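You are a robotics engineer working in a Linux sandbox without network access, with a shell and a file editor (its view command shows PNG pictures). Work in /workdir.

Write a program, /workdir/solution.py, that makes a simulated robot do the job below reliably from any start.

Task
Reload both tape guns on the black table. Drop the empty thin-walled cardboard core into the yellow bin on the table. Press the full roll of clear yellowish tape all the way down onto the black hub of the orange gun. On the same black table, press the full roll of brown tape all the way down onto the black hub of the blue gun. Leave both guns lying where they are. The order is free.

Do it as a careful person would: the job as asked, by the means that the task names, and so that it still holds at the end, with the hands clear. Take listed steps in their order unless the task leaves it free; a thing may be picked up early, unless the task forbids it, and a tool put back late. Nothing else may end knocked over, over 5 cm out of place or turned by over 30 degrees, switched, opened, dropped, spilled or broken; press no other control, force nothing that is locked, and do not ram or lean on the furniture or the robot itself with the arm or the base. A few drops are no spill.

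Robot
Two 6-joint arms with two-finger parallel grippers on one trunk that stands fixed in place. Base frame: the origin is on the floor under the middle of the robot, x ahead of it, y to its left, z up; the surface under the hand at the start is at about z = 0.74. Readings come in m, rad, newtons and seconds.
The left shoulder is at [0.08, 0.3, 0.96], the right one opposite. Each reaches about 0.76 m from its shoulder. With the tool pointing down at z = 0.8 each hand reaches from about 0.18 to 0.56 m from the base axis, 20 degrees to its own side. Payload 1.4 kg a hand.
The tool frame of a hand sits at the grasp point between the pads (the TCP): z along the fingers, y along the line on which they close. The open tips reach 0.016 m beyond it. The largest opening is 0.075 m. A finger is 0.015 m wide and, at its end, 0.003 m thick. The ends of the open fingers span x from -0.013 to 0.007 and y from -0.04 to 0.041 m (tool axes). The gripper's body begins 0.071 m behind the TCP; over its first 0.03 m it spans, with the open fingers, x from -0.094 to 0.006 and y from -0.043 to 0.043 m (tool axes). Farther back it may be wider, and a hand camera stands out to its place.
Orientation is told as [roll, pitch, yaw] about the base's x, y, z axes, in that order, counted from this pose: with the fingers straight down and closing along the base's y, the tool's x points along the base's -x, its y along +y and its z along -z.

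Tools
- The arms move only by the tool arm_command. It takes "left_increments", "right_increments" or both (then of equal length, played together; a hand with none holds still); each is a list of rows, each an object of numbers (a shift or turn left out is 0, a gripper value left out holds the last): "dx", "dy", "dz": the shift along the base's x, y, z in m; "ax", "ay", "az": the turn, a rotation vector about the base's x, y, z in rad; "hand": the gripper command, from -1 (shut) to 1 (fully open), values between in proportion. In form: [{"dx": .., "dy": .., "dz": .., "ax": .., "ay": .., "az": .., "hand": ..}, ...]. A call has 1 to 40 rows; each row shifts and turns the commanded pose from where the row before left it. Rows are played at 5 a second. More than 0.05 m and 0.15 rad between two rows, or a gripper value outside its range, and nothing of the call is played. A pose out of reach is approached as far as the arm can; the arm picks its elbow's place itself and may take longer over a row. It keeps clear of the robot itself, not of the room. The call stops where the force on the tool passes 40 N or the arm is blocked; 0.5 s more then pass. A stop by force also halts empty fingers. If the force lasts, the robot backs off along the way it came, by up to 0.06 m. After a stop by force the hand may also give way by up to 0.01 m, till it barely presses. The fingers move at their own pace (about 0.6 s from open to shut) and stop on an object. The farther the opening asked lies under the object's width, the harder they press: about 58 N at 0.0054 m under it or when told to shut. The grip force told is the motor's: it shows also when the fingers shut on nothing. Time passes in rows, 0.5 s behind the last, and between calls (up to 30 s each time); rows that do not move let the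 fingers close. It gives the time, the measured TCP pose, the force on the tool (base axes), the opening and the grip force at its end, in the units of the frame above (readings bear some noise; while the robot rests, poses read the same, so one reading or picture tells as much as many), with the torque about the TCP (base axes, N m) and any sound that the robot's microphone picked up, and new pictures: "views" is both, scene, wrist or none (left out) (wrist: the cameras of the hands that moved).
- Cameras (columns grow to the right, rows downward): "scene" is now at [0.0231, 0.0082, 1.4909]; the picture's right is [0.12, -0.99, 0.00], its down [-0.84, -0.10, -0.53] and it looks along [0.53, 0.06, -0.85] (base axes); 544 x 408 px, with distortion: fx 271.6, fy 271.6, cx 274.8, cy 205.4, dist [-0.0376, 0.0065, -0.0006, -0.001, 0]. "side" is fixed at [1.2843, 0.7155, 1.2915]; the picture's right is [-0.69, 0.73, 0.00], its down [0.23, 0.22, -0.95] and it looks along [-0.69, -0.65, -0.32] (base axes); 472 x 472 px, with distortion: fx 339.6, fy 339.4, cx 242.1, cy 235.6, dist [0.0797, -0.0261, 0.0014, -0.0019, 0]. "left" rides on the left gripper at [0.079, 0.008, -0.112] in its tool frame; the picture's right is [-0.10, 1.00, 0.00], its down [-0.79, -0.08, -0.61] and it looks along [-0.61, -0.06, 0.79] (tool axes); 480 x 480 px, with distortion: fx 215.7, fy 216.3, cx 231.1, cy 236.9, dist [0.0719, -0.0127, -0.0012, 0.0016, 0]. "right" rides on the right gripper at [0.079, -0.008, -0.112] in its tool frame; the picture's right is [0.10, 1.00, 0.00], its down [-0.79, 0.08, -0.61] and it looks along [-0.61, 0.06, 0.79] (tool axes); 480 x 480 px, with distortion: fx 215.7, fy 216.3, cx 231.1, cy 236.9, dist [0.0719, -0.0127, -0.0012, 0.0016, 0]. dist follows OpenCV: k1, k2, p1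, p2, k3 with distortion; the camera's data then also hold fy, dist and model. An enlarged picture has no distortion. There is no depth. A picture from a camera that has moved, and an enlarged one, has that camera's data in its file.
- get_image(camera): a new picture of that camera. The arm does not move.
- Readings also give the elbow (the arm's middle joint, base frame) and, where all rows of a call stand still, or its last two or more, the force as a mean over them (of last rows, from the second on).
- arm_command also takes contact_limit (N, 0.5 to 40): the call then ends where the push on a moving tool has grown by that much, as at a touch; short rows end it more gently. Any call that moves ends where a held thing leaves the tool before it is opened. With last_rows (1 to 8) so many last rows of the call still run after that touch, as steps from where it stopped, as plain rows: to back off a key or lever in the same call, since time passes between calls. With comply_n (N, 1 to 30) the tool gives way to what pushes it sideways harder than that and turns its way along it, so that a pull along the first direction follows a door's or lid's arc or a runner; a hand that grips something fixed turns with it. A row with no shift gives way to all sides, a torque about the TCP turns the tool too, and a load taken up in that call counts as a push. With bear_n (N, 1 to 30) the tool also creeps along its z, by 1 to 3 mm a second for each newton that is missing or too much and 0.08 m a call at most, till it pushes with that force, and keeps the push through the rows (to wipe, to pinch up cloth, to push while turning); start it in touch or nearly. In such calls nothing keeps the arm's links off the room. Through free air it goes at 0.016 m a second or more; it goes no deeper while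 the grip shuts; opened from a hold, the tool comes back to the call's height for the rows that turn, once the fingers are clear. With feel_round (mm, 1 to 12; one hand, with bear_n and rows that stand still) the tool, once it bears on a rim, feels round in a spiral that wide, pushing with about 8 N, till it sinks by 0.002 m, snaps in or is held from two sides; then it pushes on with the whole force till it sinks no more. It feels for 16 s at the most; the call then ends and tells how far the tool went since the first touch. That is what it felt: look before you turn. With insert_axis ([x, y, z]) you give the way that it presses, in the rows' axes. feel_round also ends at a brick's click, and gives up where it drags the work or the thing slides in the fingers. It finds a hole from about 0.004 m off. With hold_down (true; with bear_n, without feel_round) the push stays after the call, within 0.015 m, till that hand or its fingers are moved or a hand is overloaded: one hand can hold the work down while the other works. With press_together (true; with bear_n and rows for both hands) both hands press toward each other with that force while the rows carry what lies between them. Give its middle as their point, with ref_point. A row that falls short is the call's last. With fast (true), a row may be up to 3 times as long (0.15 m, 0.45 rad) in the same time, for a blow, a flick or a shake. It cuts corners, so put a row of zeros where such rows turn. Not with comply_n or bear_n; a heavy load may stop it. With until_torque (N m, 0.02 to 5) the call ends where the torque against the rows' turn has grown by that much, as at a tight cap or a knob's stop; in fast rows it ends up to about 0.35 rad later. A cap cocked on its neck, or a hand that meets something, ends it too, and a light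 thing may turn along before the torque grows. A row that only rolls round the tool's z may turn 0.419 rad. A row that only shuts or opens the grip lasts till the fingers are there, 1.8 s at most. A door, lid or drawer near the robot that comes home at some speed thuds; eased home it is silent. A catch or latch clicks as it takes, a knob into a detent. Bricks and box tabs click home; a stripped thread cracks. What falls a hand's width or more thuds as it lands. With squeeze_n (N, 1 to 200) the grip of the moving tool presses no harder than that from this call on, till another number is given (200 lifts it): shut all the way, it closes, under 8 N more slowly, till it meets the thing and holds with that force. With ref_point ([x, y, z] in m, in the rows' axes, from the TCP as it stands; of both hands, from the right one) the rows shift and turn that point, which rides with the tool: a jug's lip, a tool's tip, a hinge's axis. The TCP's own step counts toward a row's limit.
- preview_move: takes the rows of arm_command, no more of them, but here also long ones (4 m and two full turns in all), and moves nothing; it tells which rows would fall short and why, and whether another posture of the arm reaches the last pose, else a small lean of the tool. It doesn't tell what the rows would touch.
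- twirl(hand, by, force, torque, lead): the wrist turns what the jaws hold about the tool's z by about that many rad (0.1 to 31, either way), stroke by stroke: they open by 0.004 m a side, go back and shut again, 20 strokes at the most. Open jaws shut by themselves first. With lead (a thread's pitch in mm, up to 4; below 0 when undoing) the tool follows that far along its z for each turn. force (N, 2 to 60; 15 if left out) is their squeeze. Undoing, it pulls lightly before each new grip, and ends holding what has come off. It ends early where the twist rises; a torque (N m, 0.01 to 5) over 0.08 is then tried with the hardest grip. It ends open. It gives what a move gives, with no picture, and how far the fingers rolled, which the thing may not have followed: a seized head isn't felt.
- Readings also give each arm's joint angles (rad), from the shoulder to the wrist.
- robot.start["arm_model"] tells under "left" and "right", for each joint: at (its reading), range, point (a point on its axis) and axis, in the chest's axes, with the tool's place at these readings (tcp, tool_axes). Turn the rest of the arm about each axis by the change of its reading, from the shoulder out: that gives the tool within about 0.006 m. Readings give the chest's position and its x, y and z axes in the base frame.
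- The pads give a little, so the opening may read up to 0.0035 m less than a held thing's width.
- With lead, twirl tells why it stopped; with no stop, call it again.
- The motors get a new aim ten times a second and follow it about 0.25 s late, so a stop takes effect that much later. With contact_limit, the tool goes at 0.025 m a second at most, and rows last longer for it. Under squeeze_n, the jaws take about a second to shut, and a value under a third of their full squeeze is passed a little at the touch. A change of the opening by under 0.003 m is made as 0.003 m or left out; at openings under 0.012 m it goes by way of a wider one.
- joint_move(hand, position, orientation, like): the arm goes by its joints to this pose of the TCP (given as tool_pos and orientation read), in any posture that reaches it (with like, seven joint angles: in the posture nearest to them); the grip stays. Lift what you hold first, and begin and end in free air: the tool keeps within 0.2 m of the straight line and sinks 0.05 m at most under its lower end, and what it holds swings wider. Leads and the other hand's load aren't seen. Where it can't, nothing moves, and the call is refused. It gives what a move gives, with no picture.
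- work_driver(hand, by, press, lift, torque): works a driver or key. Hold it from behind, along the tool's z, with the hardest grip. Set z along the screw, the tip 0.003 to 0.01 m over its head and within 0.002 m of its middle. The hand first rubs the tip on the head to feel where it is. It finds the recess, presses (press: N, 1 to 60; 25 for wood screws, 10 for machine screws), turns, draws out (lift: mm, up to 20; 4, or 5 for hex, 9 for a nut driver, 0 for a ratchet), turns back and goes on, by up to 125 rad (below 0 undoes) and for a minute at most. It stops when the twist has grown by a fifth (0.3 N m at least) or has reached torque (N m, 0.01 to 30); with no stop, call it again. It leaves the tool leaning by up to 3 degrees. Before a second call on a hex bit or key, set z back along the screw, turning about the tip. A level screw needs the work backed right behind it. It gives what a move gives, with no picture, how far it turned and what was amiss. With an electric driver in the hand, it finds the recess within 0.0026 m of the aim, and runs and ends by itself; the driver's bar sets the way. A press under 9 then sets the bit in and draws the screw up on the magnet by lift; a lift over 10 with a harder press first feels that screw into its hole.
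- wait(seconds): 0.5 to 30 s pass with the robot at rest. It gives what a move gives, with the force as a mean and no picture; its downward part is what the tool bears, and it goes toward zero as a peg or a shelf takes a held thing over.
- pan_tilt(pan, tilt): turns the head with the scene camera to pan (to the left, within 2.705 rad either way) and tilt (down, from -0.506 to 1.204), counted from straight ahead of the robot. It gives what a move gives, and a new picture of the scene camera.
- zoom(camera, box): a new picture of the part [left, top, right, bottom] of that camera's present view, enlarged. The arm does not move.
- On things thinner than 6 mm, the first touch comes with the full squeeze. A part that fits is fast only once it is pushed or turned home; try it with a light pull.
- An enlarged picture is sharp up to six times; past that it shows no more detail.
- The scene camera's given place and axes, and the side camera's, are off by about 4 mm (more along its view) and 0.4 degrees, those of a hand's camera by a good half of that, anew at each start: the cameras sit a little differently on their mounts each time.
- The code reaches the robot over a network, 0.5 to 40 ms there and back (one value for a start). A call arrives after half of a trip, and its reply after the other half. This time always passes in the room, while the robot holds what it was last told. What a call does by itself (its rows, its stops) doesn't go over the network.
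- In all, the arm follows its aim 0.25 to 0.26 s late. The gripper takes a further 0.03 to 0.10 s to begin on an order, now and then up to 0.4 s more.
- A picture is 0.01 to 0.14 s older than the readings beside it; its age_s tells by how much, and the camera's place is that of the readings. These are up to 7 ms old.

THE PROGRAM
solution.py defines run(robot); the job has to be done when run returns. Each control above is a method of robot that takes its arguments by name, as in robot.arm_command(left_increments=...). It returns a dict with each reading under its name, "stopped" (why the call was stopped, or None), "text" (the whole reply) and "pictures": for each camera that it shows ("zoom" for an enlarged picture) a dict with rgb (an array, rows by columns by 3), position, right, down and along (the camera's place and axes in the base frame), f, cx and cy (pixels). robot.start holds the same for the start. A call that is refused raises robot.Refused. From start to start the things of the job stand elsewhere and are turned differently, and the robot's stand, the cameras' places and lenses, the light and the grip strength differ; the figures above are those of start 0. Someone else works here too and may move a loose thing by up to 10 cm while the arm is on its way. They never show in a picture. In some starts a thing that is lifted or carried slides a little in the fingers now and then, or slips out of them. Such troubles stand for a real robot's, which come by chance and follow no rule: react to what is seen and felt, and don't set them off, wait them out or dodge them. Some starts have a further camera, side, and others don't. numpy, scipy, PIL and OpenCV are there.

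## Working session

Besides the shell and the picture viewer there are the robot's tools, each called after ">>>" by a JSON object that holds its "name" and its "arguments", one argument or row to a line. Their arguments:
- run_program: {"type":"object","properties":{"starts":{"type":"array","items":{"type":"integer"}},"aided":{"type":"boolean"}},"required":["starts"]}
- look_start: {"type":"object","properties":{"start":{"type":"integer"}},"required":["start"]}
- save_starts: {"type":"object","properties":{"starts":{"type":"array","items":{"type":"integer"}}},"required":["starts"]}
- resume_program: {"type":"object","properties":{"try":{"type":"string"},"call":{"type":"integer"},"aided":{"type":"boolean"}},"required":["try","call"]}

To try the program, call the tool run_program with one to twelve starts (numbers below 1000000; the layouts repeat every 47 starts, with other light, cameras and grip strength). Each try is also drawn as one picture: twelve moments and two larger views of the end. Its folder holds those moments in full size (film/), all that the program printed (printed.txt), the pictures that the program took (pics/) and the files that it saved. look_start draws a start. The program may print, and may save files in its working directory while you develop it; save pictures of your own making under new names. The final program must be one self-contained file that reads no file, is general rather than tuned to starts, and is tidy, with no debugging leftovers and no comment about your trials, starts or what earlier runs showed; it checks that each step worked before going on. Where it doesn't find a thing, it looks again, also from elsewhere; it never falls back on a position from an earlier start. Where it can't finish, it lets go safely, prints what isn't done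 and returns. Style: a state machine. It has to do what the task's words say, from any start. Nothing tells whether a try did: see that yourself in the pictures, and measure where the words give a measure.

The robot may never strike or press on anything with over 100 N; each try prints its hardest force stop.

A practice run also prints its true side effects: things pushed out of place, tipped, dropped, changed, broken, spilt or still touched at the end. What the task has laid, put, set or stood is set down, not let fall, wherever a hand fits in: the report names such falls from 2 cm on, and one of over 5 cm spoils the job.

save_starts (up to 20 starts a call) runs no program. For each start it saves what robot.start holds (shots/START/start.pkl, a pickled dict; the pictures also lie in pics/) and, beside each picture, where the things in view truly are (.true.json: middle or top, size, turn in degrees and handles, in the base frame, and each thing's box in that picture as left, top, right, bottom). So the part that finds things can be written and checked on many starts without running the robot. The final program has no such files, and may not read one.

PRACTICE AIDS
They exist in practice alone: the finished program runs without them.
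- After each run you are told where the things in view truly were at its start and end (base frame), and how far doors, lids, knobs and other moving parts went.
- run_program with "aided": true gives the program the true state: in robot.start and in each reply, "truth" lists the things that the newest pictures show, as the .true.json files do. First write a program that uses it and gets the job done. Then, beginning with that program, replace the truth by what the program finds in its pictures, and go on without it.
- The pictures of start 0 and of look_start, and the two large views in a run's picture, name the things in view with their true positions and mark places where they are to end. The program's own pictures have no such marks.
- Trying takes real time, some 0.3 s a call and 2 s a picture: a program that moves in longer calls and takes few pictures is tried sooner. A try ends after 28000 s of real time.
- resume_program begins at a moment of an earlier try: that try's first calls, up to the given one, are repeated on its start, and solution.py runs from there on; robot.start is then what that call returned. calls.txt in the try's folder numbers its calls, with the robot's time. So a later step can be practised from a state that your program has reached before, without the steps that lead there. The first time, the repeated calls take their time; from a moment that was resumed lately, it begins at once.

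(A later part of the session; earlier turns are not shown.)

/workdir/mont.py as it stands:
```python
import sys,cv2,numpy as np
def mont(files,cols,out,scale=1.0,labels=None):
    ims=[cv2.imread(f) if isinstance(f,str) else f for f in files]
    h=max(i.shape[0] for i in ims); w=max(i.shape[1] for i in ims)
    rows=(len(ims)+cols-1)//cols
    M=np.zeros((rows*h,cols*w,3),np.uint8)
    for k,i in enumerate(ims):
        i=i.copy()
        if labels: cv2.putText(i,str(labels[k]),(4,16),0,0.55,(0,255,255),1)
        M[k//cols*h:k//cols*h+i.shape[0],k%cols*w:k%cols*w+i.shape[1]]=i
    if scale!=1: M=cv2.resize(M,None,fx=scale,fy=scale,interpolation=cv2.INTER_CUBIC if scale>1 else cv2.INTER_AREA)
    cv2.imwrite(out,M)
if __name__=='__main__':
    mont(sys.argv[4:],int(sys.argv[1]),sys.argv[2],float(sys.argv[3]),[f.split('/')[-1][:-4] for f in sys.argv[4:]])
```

>>> {"name": "run_program", "arguments": {
  "starts": [235538,240287,245037,249785,254533,259282,264030,268778,273526],
  "aided": false
}}

```text
start 235538: the program ran to its end; ended at 232 s after 195 calls; force stops 0; side effects: none; picture: runs/022_start235538/film.png
truly, at the start (base frame, m): empty tape core middle [0.28, -0.166, 0.776], turned -158.0 degrees; parts bin middle [0.756, -0.331, 0.802], turned 63.0 degrees; clear tape roll middle [0.423, -0.31, 0.776], turned 9.0 degrees; orange tape gun hub top [0.447, 0.022, 0.746], turned -90.0 degrees; brown tape stock roll middle [0.266, 0.411, 0.776], turned -9.0 degrees; blue tape gun hub top [0.51, 0.27, 0.747], turned -90.0 degrees; eighth clear tape length middle [0.366, -0.3, 0.776], turned to 0.0 degrees (shut 0.0, open 140.0); seventh clear tape length middle [0.374, -0.28, 0.776], turned to 0.0 degrees (shut 0.0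, open 140.0); clear tape end middle [0.367, -0.322, 0.776], turned to 0.0 degrees (shut 0.0, open 140.0); blue gun brake knob middle [0.51, 0.27, 0.823], turned to 0.0 degrees (shut 0.0, open 180.0); blue gun hub middle [0.51, 0.27, 0.777], turned to -0.1 degrees (shut 0.0, open 360.0); blue gun hub spring middle [0.528, 0.301, 0.778], slid to -0.0 (shut 0.0, open 0.004); orange gun wiper middle [0.446, -0.096, 0.782], turned to 0.0 degrees (shut -20.0, open 50.0); blue gun roller middle [0.574, 0.172, 0.782], turned to 1.9 degrees (shut 0.0, open 360.0); blue gun tape guide middle [0.601, 0.19, 0.786], turned to -0.2 degrees (shut 0.0, open 38.0); blue tape gun middle [0.6, 0.232, 0.782], turned -90.0 degrees
truly, at the end (base frame, m): empty tape core middle [0.745, -0.351, 0.78], turned 158.0 degrees; parts bin middle [0.756, -0.331, 0.802], turned 63.0 degrees; clear tape roll middle [0.445, 0.021, 0.782], turned 36.0 degrees; orange tape gun hub top [0.444, 0.021, 0.746], turned -89.0 degrees; brown tape stock roll middle [0.511, 0.269, 0.782], turned 6.0 degrees; blue tape gun hub top [0.51, 0.268, 0.746], turned -89.0 degrees
truly, parts that move: eighth clear tape length turns from 0 (shut) to 140 (open) degrees: 0 at the start, 0 to 0 on the way, 0 at the end; seventh clear tape length turns from 0 (shut) to 140 (open) degrees: 0 at the start, 0 to 0 on the way, 0 at the end; clear tape end turns from 0 (shut) to 140 (open) degrees: 0 at the start, 0 to 0 on the way, 0 at the end; blue gun brake knob turns from 0 (shut) to 180 (open) degrees: 0 at the start, 0 to 0 on the way, 0 at the end; blue gun hub turns from 0 (shut) to 360 (open) degrees: -0.1 at the start, -9.1 to -0.1 on the way, -8.9 at the end; blue gun hub spring slides from 0 (shut) to 4 (open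) mm: -0 at the start, -0 to 1.7 on the way, 1.2 at the end; orange gun wiper turns from -20 (shut) to 50 (open) degrees: 0 at the start, 0 to 0 on the way, -0 at the end; blue gun roller turns from 0 (shut) to 360 (open) degrees: 1.9 at the start, 1.8 to 1.9 on the way, 1.8 at the end
Setback in GRASP: the right arm stopped: stopped in row 4 (right hand): the held thing left the tool; the commanded pose is now the measured one.

start 240287: the program ran to its end; ended at 291 s after 236 calls; force stops 0; side effects: none; picture: runs/022_start240287/film.png
truly, at the start (base frame, m): empty tape core middle [0.279, -0.322, 0.776], turned -94.0 degrees; parts bin middle [0.835, -0.262, 0.802], turned 98.0 degrees; clear tape roll middle [0.465, -0.37, 0.776], turned -20.0 degrees; orange tape gun hub top [0.447, -0.078, 0.746], turned -90.0 degrees; brown tape stock roll middle [0.517, 0.392, 0.776], turned 61.0 degrees; blue tape gun hub top [0.51, 0.17, 0.747], turned -90.0 degrees; eighth clear tape length middle [0.42, -0.334, 0.776], turned to 0.0 degrees (shut 0.0, open 140.0); seventh clear tape length middle [0.436, -0.32, 0.776], turned to 0.0 degrees (shut 0.0, open 140.0); clear tape end middle [0.41, -0.353, 0.776], turned to 0.0 degrees (shut 0.0, open 140.0); sixth clear tape length middle [0.456, -0.313, 0.776], turned to 0.0 degrees (shut 0.0, open 140.0); fifth clear tape length middle [0.478, -0.314, 0.776], turned to -0.0 degrees (shut 0.0, open 140.0); fourth clear tape length middle [0.497, -0.323, 0.776], turned to 0.0 degrees (shut 0.0, open 140.0); orange gun wiper middle [0.446, -0.196, 0.782], turned to 0.0 degrees (shut -20.0, open 50.0); third clear tape length middle [0.513, -0.338, 0.776], turned to 0.0 degrees (shut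 0.0, open 140.0); blue gun brake knob middle [0.51, 0.17, 0.823], turned to 0.0 degrees (shut 0.0, open 180.0); blue gun hub spring middle [0.528, 0.201, 0.778], slid to -0.0 (shut 0.0, open 0.004)
truly, at the end (base frame, m): empty tape core middle [0.851, -0.284, 0.78], turned -122.0 degrees; parts bin middle [0.835, -0.262, 0.802], turned 98.0 degrees; clear tape roll middle [0.449, -0.073, 0.782], turned -18.0 degrees; orange tape gun hub top [0.449, -0.073, 0.746], turned -93.0 degrees; brown tape stock roll middle [0.51, 0.166, 0.782], turned 20.0 degrees; blue tape gun hub top [0.51, 0.165, 0.746], turned -88.0 degrees
truly, parts that move: eighth clear tape length turns from 0 (shut) to 140 (open) degrees: 0 at the start, 0 to 0 on the way, 0 at the end; seventh clear tape length turns from 0 (shut) to 140 (open) degrees: 0 at the start, 0 to 0 on the way, 0 at the end; clear tape end turns from 0 (shut) to 140 (open) degrees: 0 at the start, 0 to 0 on the way, 0 at the end; sixth clear tape length turns from 0 (shut) to 140 (open) degrees: 0 at the start, 0 to 0 on the way, 0 at the end; fifth clear tape length turns from 0 (shut) to 140 (open) degrees: -0 at the start, -0 to -0 on the way, 0 at the end; fourth clear tape length turns from 0 (shut) to 140 (open) degrees: 0 at the start, 0 to 0 on the way, 0 at the end; orange gun wiper turns from -20 (shut) to 50 (open) degrees: 0 at the start, 0 to 0 on the way, -0 at the end; third clear tape length turns from 0 (shut) to 140 (open) degrees: 0 at the start, 0 to 0 on the way, 0 at the end
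Setback in GRASP: the clear tube hangs on the very fingertips.
Setback in ALIGN: the left arm stopped: stopped in row 6 (left hand): the held thing left the tool; the commanded pose is now the measured one.

start 245037: the program ran to its end; ended at 201 s after 165 calls; force stops 0; side effects: none; picture: runs/022_start245037/film.png
truly, at the start (base frame, m): empty tape core middle [0.348, -0.191, 0.776], turned -8.0 degrees; parts bin middle [0.679, -0.482, 0.802], turned 146.0 degrees; clear tape roll middle [0.347, -0.405, 0.776], turned -46.0 degrees; orange tape gun hub top [0.447, -0.128, 0.746], turned -90.0 degrees; brown tape stock roll middle [0.546, 0.272, 0.776], turned 33.0 degrees; blue tape gun hub top [0.51, 0.12, 0.747], turned -90.0 degrees; sixth clear tape length middle [0.364, -0.35, 0.776], turned to 0.0 degrees (shut 0.0, open 140.0); orange gun wiper middle [0.446, -0.246, 0.782], turned to 0.0 degrees (shut -20.0, open 50.0); seventh clear tape length middle [0.343, -0.348, 0.776], turned to 0.0 degrees (shut 0.0, open 140.0); eighth clear tape length middle [0.322, -0.353, 0.776], turned to 0.0 degrees (shut 0.0, open 140.0); clear tape end middle [0.305, -0.366, 0.776], turned to 0.0 degrees (shut 0.0, open 140.0); second clear tape length middle [0.403, -0.419, 0.776], turned to -0.0 degrees (shut 0.0, open 140.0); orange gun roller middle [0.511, -0.226, 0.782], turned to -0.0 degrees (shut 0.0, open 360.0); first clear tape length middle [0.394, -0.438, 0.776], turned to -0.0 degrees (shut 0.0, open 140.0); orange gun brake knob middle [0.447, -0.128, 0.823], turned to 0.0 degrees (shut 0.0, open 180.0); orange gun tape guide middle [0.538, -0.208, 0.786], turned to -0.2 degrees (shut 0.0, open 38.0)
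truly, at the end (base frame, m): empty tape core middle [0.691, -0.478, 0.78], turned -55.0 degrees; parts bin middle [0.679, -0.482, 0.802], turned 146.0 degrees; clear tape roll middle [0.449, -0.124, 0.782], turned -35.0 degrees; orange tape gun hub top [0.448, -0.125, 0.746], turned -91.0 degrees; brown tape stock roll middle [0.51, 0.119, 0.782], turned 10.0 degrees
truly, parts that move: sixth clear tape length turns from 0 (shut) to 140 (open) degrees: 0 at the start, 0 to 0 on the way, 0 at the end; orange gun wiper turns from -20 (shut) to 50 (open) degrees: 0 at the start, 0 to 0 on the way, 0 at the end; seventh clear tape length turns from 0 (shut) to 140 (open) degrees: 0 at the start, 0 to 0 on the way, 0 at the end; eighth clear tape length turns from 0 (shut) to 140 (open) degrees: 0 at the start, 0 to 0 on the way, 0 at the end; clear tape end turns from 0 (shut) to 140 (open) degrees: 0 at the start, 0 to 0 on the way, 0 at the end; second clear tape length turns from 0 (shut) to 140 (open) degrees: -0 at the start, -0 to -0 on the way, 0 at the end; orange gun roller turns from 0 (shut) to 360 (open) degrees: -0 at the start, -0 to -0 on the way, -0 at the end; first clear tape length turns from 0 (shut) to 140 (open) degrees: -0 at the start, -0 to -0 on the way, 0 at the end

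start 249785: the program ran to its end; ended at 200 s after 167 calls; force stops 0; side effects: none; picture: runs/022_start249785/film.png
truly, at the start (base frame, m): empty tape core middle [0.222, -0.423, 0.776], turned 4.0 degrees; parts bin middle [0.731, -0.501, 0.802], turned 69.0 degrees; clear tape roll middle [0.402, -0.463, 0.776], turned -117.0 degrees; orange tape gun hub top [0.447, -0.178, 0.746], turned -90.0 degrees; brown tape stock roll middle [0.507, 0.339, 0.776], turned -141.0 degrees; blue tape gun hub top [0.51, 0.07, 0.747], turned -90.0 degrees; orange gun wiper middle [0.446, -0.296, 0.782], turned to 0.0 degrees (shut -20.0, open 50.0); orange gun brake knob middle [0.447, -0.178, 0.823], turned to 0.0 degrees (shut 0.0, open 180.0); orange gun roller middle [0.511, -0.276, 0.782], turned to -0.0 degrees (shut 0.0, open 360.0); clear tape end middle [0.425, -0.411, 0.776], turned to 0.0 degrees (shut 0.0, open 140.0); orange gun hub middle [0.447, -0.179, 0.777], turned to -0.0 degrees (shut 0.0, open 360.0); orange gun tape guide middle [0.538, -0.258, 0.786], turned to -0.2 degrees (shut 0.0, open 38.0); orange gun hub spring middle [0.465, -0.147, 0.778], slid to -0.0 (shut 0.0, open 0.004); orange tape gun middle [0.537, -0.216, 0.782], turned -90.0 degrees; fourth clear tape length middle [0.445, -0.501, 0.776], turned to 0.0 degrees (shut 0.0, open 140.0); third clear tape length middle [0.428, -0.514, 0.776], turned to 0.0 degrees (shut 0.0, open 140.0)
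truly, at the end (base frame, m): empty tape core middle [0.743, -0.507, 0.78], turned -44.0 degrees; parts bin middle [0.731, -0.501, 0.802], turned 69.0 degrees; clear tape roll middle [0.447, -0.179, 0.782], turned -98.0 degrees; orange tape gun hub top [0.447, -0.179, 0.746], turned -90.0 degrees; brown tape stock roll middle [0.509, 0.07, 0.782], turned -175.0 degrees
truly, parts that move: orange gun wiper turns from -20 (shut) to 50 (open) degrees: 0 at the start, 0 to 0 on the way, 0 at the end; orange gun brake knob turns from 0 (shut) to 180 (open) degrees: 0 at the start, 0 to 0 on the way, 0 at the end; orange gun roller turns from 0 (shut) to 360 (open) degrees: -0 at the start, -0 to -0 on the way, -0 at the end; clear tape end turns from 0 (shut) to 140 (open) degrees: 0 at the start, 0 to 0 on the way, 0 at the end; orange gun hub turns from 0 (shut) to 360 (open) degrees: -0 at the start, -3.9 to 0.2 on the way, -3.9 at the end; orange gun tape guide turns from 0 (shut) to 38 (open) degrees: -0.2 at the start, -0.2 to -0.2 on the way, -0.2 at the end; orange gun hub spring slides from 0 (shut) to 4 (open) mm: -0 at the start, -0 to -0 on the way, -0 at the end; fourth clear tape length turns from 0 (shut) to 140 (open) degrees: 0 at the start, 0 to 0 on the way, 0 at the end

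start 254533: the program ran to its end; ended at 213 s after 173 calls; force stops 0; side effects: none; picture: runs/022_start254533/film.png
truly, at the start (base frame, m): empty tape core middle [0.25, -0.204, 0.776], turned -101.0 degrees; parts bin middle [0.801, -0.362, 0.802], turned 86.0 degrees; clear tape roll middle [0.386, -0.385, 0.776], turned -31.0 degrees; orange tape gun hub top [0.497, -0.128, 0.746], turned -90.0 degrees; brown tape stock roll middle [0.498, 0.277, 0.776], turned 18.0 degrees; seventh clear tape length middle [0.368, -0.331, 0.776], turned to 0.0 degrees (shut 0.0, open 140.0); eighth clear tape length middle [0.349, -0.341, 0.776], turned to 0.0 degrees (shut 0.0, open 140.0); third clear tape length middle [0.439, -0.363, 0.776], turned to 0.0 degrees (shut 0.0, open 140.0); clear tape end middle [0.335, -0.358, 0.776], turned to 0.0 degrees (shut 0.0, open 140.0); orange gun wiper middle [0.496, -0.246, 0.782], turned to 0.0 degrees (shut -20.0, open 50.0); orange gun roller middle [0.561, -0.226, 0.782], turned to -0.0 degrees (shut 0.0, open 360.0); orange gun brake knob middle [0.497, -0.128, 0.823], turned to 0.0 degrees (shut 0.0, open 180.0); orange gun hub middle [0.497, -0.129, 0.777], turned to -0.0 degrees (shut 0.0, open 360.0); orange gun tape guide middle [0.588, -0.208, 0.786], turned to -0.2 degrees (shut 0.0, open 38.0); blue gun brake knob middle [0.56, 0.12, 0.823], turned to 0.0 degrees (shut 0.0, open 180.0); blue gun hub spring middle [0.578, 0.151, 0.778], slid to -0.0 (shut 0.0, open 0.004)
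truly, at the end (base frame, m): empty tape core middle [0.84, -0.379, 0.78], turned -154.0 degrees; parts bin middle [0.801, -0.362, 0.802], turned 86.0 degrees; clear tape roll middle [0.496, -0.124, 0.782], turned -24.0 degrees; orange tape gun hub top [0.496, -0.125, 0.746], turned -92.0 degrees; brown tape stock roll middle [0.561, 0.117, 0.782], turned 14.0 degrees
truly, parts that move: seventh clear tape length turns from 0 (shut) to 140 (open) degrees: 0 at the start, 0 to 0 on the way, 0 at the end; eighth clear tape length turns from 0 (shut) to 140 (open) degrees: 0 at the start, 0 to 0 on the way, 0 at the end; third clear tape length turns from 0 (shut) to 140 (open) degrees: 0 at the start, 0 to 0 on the way, 0 at the end; clear tape end turns from 0 (shut) to 140 (open) degrees: 0 at the start, 0 to 0 on the way, 0 at the end; orange gun wiper turns from -20 (shut) to 50 (open) degrees: 0 at the start, 0 to 0 on the way, -0 at the end; orange gun roller turns from 0 (shut) to 360 (open) degrees: -0 at the start, -0 to -0 on the way, -0 at the end; orange gun brake knob turns from 0 (shut) to 180 (open) degrees: 0 at the start, 0 to 0 on the way, 0 at the end; orange gun hub turns from 0 (shut) to 360 (open) degrees: -0 at the start, -5.1 to 0.1 on the way, -5 at the end

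start 259282: the program ran to its end; ended at 204 s after 170 calls; force stops 0; side effects: none; picture: runs/022_start259282/film.png
truly, at the start (base frame, m): empty tape core middle [0.31, -0.138, 0.776], turned 68.0 degrees; parts bin middle [0.782, -0.4, 0.802], turned -129.0 degrees; clear tape roll middle [0.461, -0.378, 0.776], turned -130.0 degrees; orange tape gun hub top [0.447, -0.078, 0.746], turned -90.0 degrees; brown tape stock roll middle [0.363, 0.42, 0.776], turned -175.0 degrees; blue tape gun hub top [0.51, 0.17, 0.747], turned -90.0 degrees; orange gun wiper middle [0.446, -0.196, 0.782], turned to 0.0 degrees (shut -20.0, open 50.0); blue gun brake knob middle [0.51, 0.17, 0.823], turned to 0.0 degrees (shut 0.0, open 180.0); blue gun hub spring middle [0.528, 0.201, 0.778], slid to -0.0 (shut 0.0, open 0.004); orange gun roller middle [0.511, -0.176, 0.782], turned to -0.0 degrees (shut 0.0, open 360.0); blue gun hub middle [0.51, 0.17, 0.777], turned to -0.1 degrees (shut 0.0, open 360.0); orange gun tape guide middle [0.538, -0.158, 0.786], turned to -0.2 degrees (shut 0.0, open 38.0); orange gun brake knob middle [0.447, -0.078, 0.823], turned to 0.0 degrees (shut 0.0, open 180.0); orange gun hub middle [0.447, -0.079, 0.777], turned to -0.0 degrees (shut 0.0, open 360.0); orange gun hub spring middle [0.465, -0.047, 0.778], slid to -0.0 (shut 0.0, open 0.004); orange tape gun middle [0.537, -0.116, 0.782], turned -90.0 degrees
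truly, at the end (base frame, m): empty tape core middle [0.779, -0.378, 0.78], turned 23.0 degrees; parts bin middle [0.782, -0.4, 0.802], turned -129.0 degrees; clear tape roll middle [0.447, -0.072, 0.782], turned -127.0 degrees; orange tape gun hub top [0.447, -0.073, 0.746], turned -92.0 degrees; brown tape stock roll middle [0.511, 0.17, 0.782], turned 146.0 degrees; blue tape gun hub top [0.51, 0.169, 0.746], turned -90.0 degrees
truly, parts that move: orange gun wiper turns from -20 (shut) to 50 (open) degrees: 0 at the start, 0 to 0 on the way, -0 at the end; blue gun brake knob turns from 0 (shut) to 180 (open) degrees: 0 at the start, 0 to 0 on the way, 0 at the end; blue gun hub spring slides from 0 (shut) to 4 (open) mm: -0 at the start, -0 to 3.4 on the way, 2.1 at the end; orange gun roller turns from 0 (shut) to 360 (open) degrees: -0 at the start, -0 to -0 on the way, -0 at the end; blue gun hub turns from 0 (shut) to 360 (open) degrees: -0.1 at the start, -0.2 to 0.1 on the way, 0.1 at the end; orange gun tape guide turns from 0 (shut) to 38 (open) degrees: -0.2 at the start, -0.2 to -0.2 on the way, -0.2 at the end; orange gun brake knob turns from 0 (shut) to 180 (open) degrees: 0 at the start, 0 to 0 on the way, 0 at the end; orange gun hub turns from 0 (shut) to 360 (open) degrees: -0 at the start, -5.1 to 1.5 on the way, -5.1 at the end

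start 264030: the program ran to its end; ended at 235 s after 193 calls; force stops 0; side effects: none; picture: runs/022_start264030/film.png
truly, at the start (base frame, m): empty tape core middle [0.364, -0.061, 0.776], turned 24.0 degrees; parts bin middle [0.801, -0.361, 0.802], turned 19.0 degrees; clear tape roll middle [0.459, -0.295, 0.776], turned 159.0 degrees; orange tape gun hub top [0.497, -0.028, 0.746], turned -90.0 degrees; brown tape stock roll middle [0.368, 0.429, 0.776], turned -51.0 degrees; blue tape gun hub top [0.56, 0.22, 0.747], turned -90.0 degrees; second clear tape length middle [0.403, -0.306, 0.776], turned to -0.0 degrees (shut 0.0, open 140.0); first clear tape length middle [0.403, -0.284, 0.776], turned to -0.0 degrees (shut 0.0, open 140.0); third clear tape length middle [0.41, -0.326, 0.776], turned to 0.0 degrees (shut 0.0, open 140.0); fourth clear tape length middle [0.425, -0.341, 0.776], turned to 0.0 degrees (shut 0.0, open 140.0); blue gun brake knob middle [0.56, 0.22, 0.823], turned to 0.0 degrees (shut 0.0, open 180.0); orange gun wiper middle [0.496, -0.146, 0.782], turned to 0.0 degrees (shut -20.0, open 50.0); blue gun hub middle [0.56, 0.22, 0.777], turned to -0.1 degrees (shut 0.0, open 360.0); blue gun hub spring middle [0.578, 0.251, 0.778], slid to -0.0 (shut 0.0, open 0.004); orange gun roller middle [0.561, -0.126, 0.782], turned to -0.0 degrees (shut 0.0, open 360.0); blue gun wiper middle [0.559, 0.102, 0.782], turned to -0.0 degrees (shut -20.0, open 50.0)
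truly, at the end (base frame, m): empty tape core middle [0.824, -0.362, 0.78], turned 15.0 degrees; parts bin middle [0.801, -0.361, 0.802], turned 19.0 degrees; clear tape roll middle [0.497, -0.024, 0.782], turned 159.0 degrees; brown tape stock roll middle [0.56, 0.216, 0.782], turned -104.0 degrees; blue tape gun hub top [0.56, 0.215, 0.746], turned -88.0 degrees
truly, parts that move: second clear tape length turns from 0 (shut) to 140 (open) degrees: -0 at the start, -0.1 to -0 on the way, 0 at the end; first clear tape length turns from 0 (shut) to 140 (open) degrees: -0 at the start, -0.1 to -0 on the way, -0 at the end; third clear tape length turns from 0 (shut) to 140 (open) degrees: 0 at the start, -0.1 to 0 on the way, 0 at the end; fourth clear tape length turns from 0 (shut) to 140 (open) degrees: 0 at the start, 0 to 0 on the way, 0 at the end; blue gun brake knob turns from 0 (shut) to 180 (open) degrees: 0 at the start, 0 to 0 on the way, 0 at the end; orange gun wiper turns from -20 (shut) to 50 (open) degrees: 0 at the start, 0 to 0 on the way, -0 at the end; blue gun hub turns from 0 (shut) to 360 (open) degrees: -0.1 at the start, -0.9 to -0.1 on the way, -0.6 at the end; blue gun hub spring slides from 0 (shut) to 4 (open) mm: -0 at the start, -0 to 1.5 on the way, 1.2 at the end
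Setback in APPROACH: the brown tube isn't where it was.

start 268778: the program ran to its end; ended at 264 s after 220 calls; force stops 0; side effects: none; picture: runs/022_start268778/film.png
truly, at the start (base frame, m): empty tape core middle [0.319, -0.138, 0.776], turned 53.0 degrees; parts bin middle [0.725, -0.401, 0.802], turned 99.0 degrees; clear tape roll middle [0.423, -0.418, 0.776], turned 159.0 degrees; orange tape gun hub top [0.447, -0.128, 0.746], turned -90.0 degrees; brown tape stock roll middle [0.492, 0.367, 0.776], turned 175.0 degrees; blue tape gun hub top [0.51, 0.12, 0.747], turned -90.0 degrees; orange gun wiper middle [0.446, -0.246, 0.782], turned to 0.0 degrees (shut -20.0, open 50.0); first clear tape length middle [0.366, -0.407, 0.776], turned to -0.0 degrees (shut 0.0, open 140.0); orange gun roller middle [0.511, -0.226, 0.782], turned to -0.0 degrees (shut 0.0, open 360.0); second clear tape length middle [0.367, -0.429, 0.776], turned to -0.0 degrees (shut 0.0, open 140.0); orange gun brake knob middle [0.447, -0.128, 0.823], turned to 0.0 degrees (shut 0.0, open 180.0); orange gun tape guide middle [0.538, -0.208, 0.786], turned to -0.2 degrees (shut 0.0, open 38.0); orange gun hub middle [0.447, -0.129, 0.777], turned to -0.0 degrees (shut 0.0, open 360.0); blue gun brake knob middle [0.51, 0.12, 0.823], turned to 0.0 degrees (shut 0.0, open 180.0); blue gun hub spring middle [0.528, 0.151, 0.778], slid to -0.0 (shut 0.0, open 0.004); orange gun hub spring middle [0.465, -0.097, 0.778], slid to -0.0 (shut 0.0, open 0.004)
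truly, at the end (base frame, m): empty tape core middle [0.72, -0.403, 0.78], turned 5.0 degrees; parts bin middle [0.725, -0.401, 0.802], turned 99.0 degrees; clear tape roll middle [0.449, -0.123, 0.782], turned 176.0 degrees; orange tape gun hub top [0.449, -0.123, 0.746], turned -92.0 degrees; brown tape stock roll middle [0.509, 0.118, 0.782], turned 138.0 degrees; blue tape gun hub top [0.509, 0.117, 0.746], turned -89.0 degrees
truly, parts that move: orange gun wiper turns from -20 (shut) to 50 (open) degrees: 0 at the start, 0 to 0 on the way, -0 at the end; first clear tape length turns from 0 (shut) to 140 (open) degrees: -0 at the start, -0.1 to -0 on the way, 0 at the end; orange gun roller turns from 0 (shut) to 360 (open) degrees: -0 at the start, -0 to -0 on the way, -0 at the end; second clear tape length turns from 0 (shut) to 140 (open) degrees: -0 at the start, -0.1 to -0 on the way, -0 at the end; orange gun brake knob turns from 0 (shut) to 180 (open) degrees: 0 at the start, 0 to 0 on the way, 0 at the end; orange gun tape guide turns from 0 (shut) to 38 (open) degrees: -0.2 at the start, -0.2 to -0.2 on the way, -0.2 at the end; orange gun hub turns from 0 (shut) to 360 (open) degrees: -0 at the start, -1.8 to 0.9 on the way, -1.7 at the end; blue gun brake knob turns from 0 (shut) to 180 (open) degrees: 0 at the start, 0 to 0 on the way, 0 at the end
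Setback in GRASP: the left arm stopped: stopped in row 5 (left hand): the held thing left the tool; the commanded pose is now the measured one.
Setback in ALIGN: the left arm stopped: stopped in row 7 (left hand): the held thing left the tool; the commanded pose is now the measured one.

start 273526: the program ran to its end; ended at 241 s after 193 calls; force stops 0; side effects: none; picture: runs/022_start273526/film.png
truly, at the start (base frame, m): empty tape core middle [0.249, -0.126, 0.776], turned -26.0 degrees; parts bin middle [0.747, -0.319, 0.802], turned -84.0 degrees; clear tape roll middle [0.516, -0.274, 0.776], turned -174.0 degrees; orange tape gun hub top [0.497, -0.078, 0.746], turned -90.0 degrees; brown tape stock roll middle [0.523, 0.291, 0.776], turned 172.0 degrees; blue tape gun hub top [0.56, 0.17, 0.747], turned -90.0 degrees; first clear tape length middle [0.461, -0.291, 0.776], turned to -0.0 degrees (shut 0.0, open 140.0); second clear tape length middle [0.471, -0.31, 0.776], turned to -0.0 degrees (shut 0.0, open 140.0); third clear tape length middle [0.487, -0.324, 0.776], turned to 0.0 degrees (shut 0.0, open 140.0); fourth clear tape length middle [0.507, -0.331, 0.776], turned to 0.0 degrees (shut 0.0, open 140.0); fifth clear tape length middle [0.529, -0.33, 0.776], turned to -0.0 degrees (shut 0.0, open 140.0); orange gun wiper middle [0.496, -0.196, 0.782], turned to 0.0 degrees (shut -20.0, open 50.0); sixth clear tape length middle [0.548, -0.321, 0.776], turned to 0.0 degrees (shut 0.0, open 140.0); seventh clear tape length middle [0.564, -0.306, 0.776], turned to 0.0 degrees (shut 0.0, open 140.0); blue gun brake knob middle [0.56, 0.17, 0.823], turned to 0.0 degrees (shut 0.0, open 180.0); orange gun roller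 middle [0.561, -0.176, 0.782], turned to -0.0 degrees (shut 0.0, open 360.0)
truly, at the end (base frame, m): empty tape core middle [0.761, -0.321, 0.78], turned -75.0 degrees; parts bin middle [0.747, -0.319, 0.802], turned -84.0 degrees; clear tape roll middle [0.483, -0.082, 0.782], turned -128.0 degrees; brown tape stock roll middle [0.559, 0.166, 0.782], turned 151.0 degrees; blue tape gun hub top [0.559, 0.165, 0.746], turned -88.0 degrees
truly, parts that move: first clear tape length turns from 0 (shut) to 140 (open) degrees: -0 at the start, -0.1 to -0 on the way, -0 at the end; second clear tape length turns from 0 (shut) to 140 (open) degrees: -0 at the start, -0.1 to -0 on the way, -0 at the end; third clear tape length turns from 0 (shut) to 140 (open) degrees: 0 at the start, -0.1 to 0 on the way, 0 at the end; fourth clear tape length turns from 0 (shut) to 140 (open) degrees: 0 at the start, 0 to 0 on the way, 0 at the end; fifth clear tape length turns from 0 (shut) to 140 (open) degrees: -0 at the start, -0 to -0 on the way, 0 at the end; orange gun wiper turns from -20 (shut) to 50 (open) degrees: 0 at the start, 0 to 0 on the way, 0 at the end; sixth clear tape length turns from 0 (shut) to 140 (open) degrees: 0 at the start, 0 to 0 on the way, 0 at the end; seventh clear tape length turns from 0 (shut) to 140 (open) degrees: 0 at the start, 0 to 0 on the way, 0 at the end
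Setback in APPROACH: the core tube isn't where it was.
```

```bash
cd /workdir && python3 mont.py 3 v/last273526.png 0.7 $(ls runs/022_start273526/pics/*_zoom.png | tail -5) && echo ok
```

```text
ok
```

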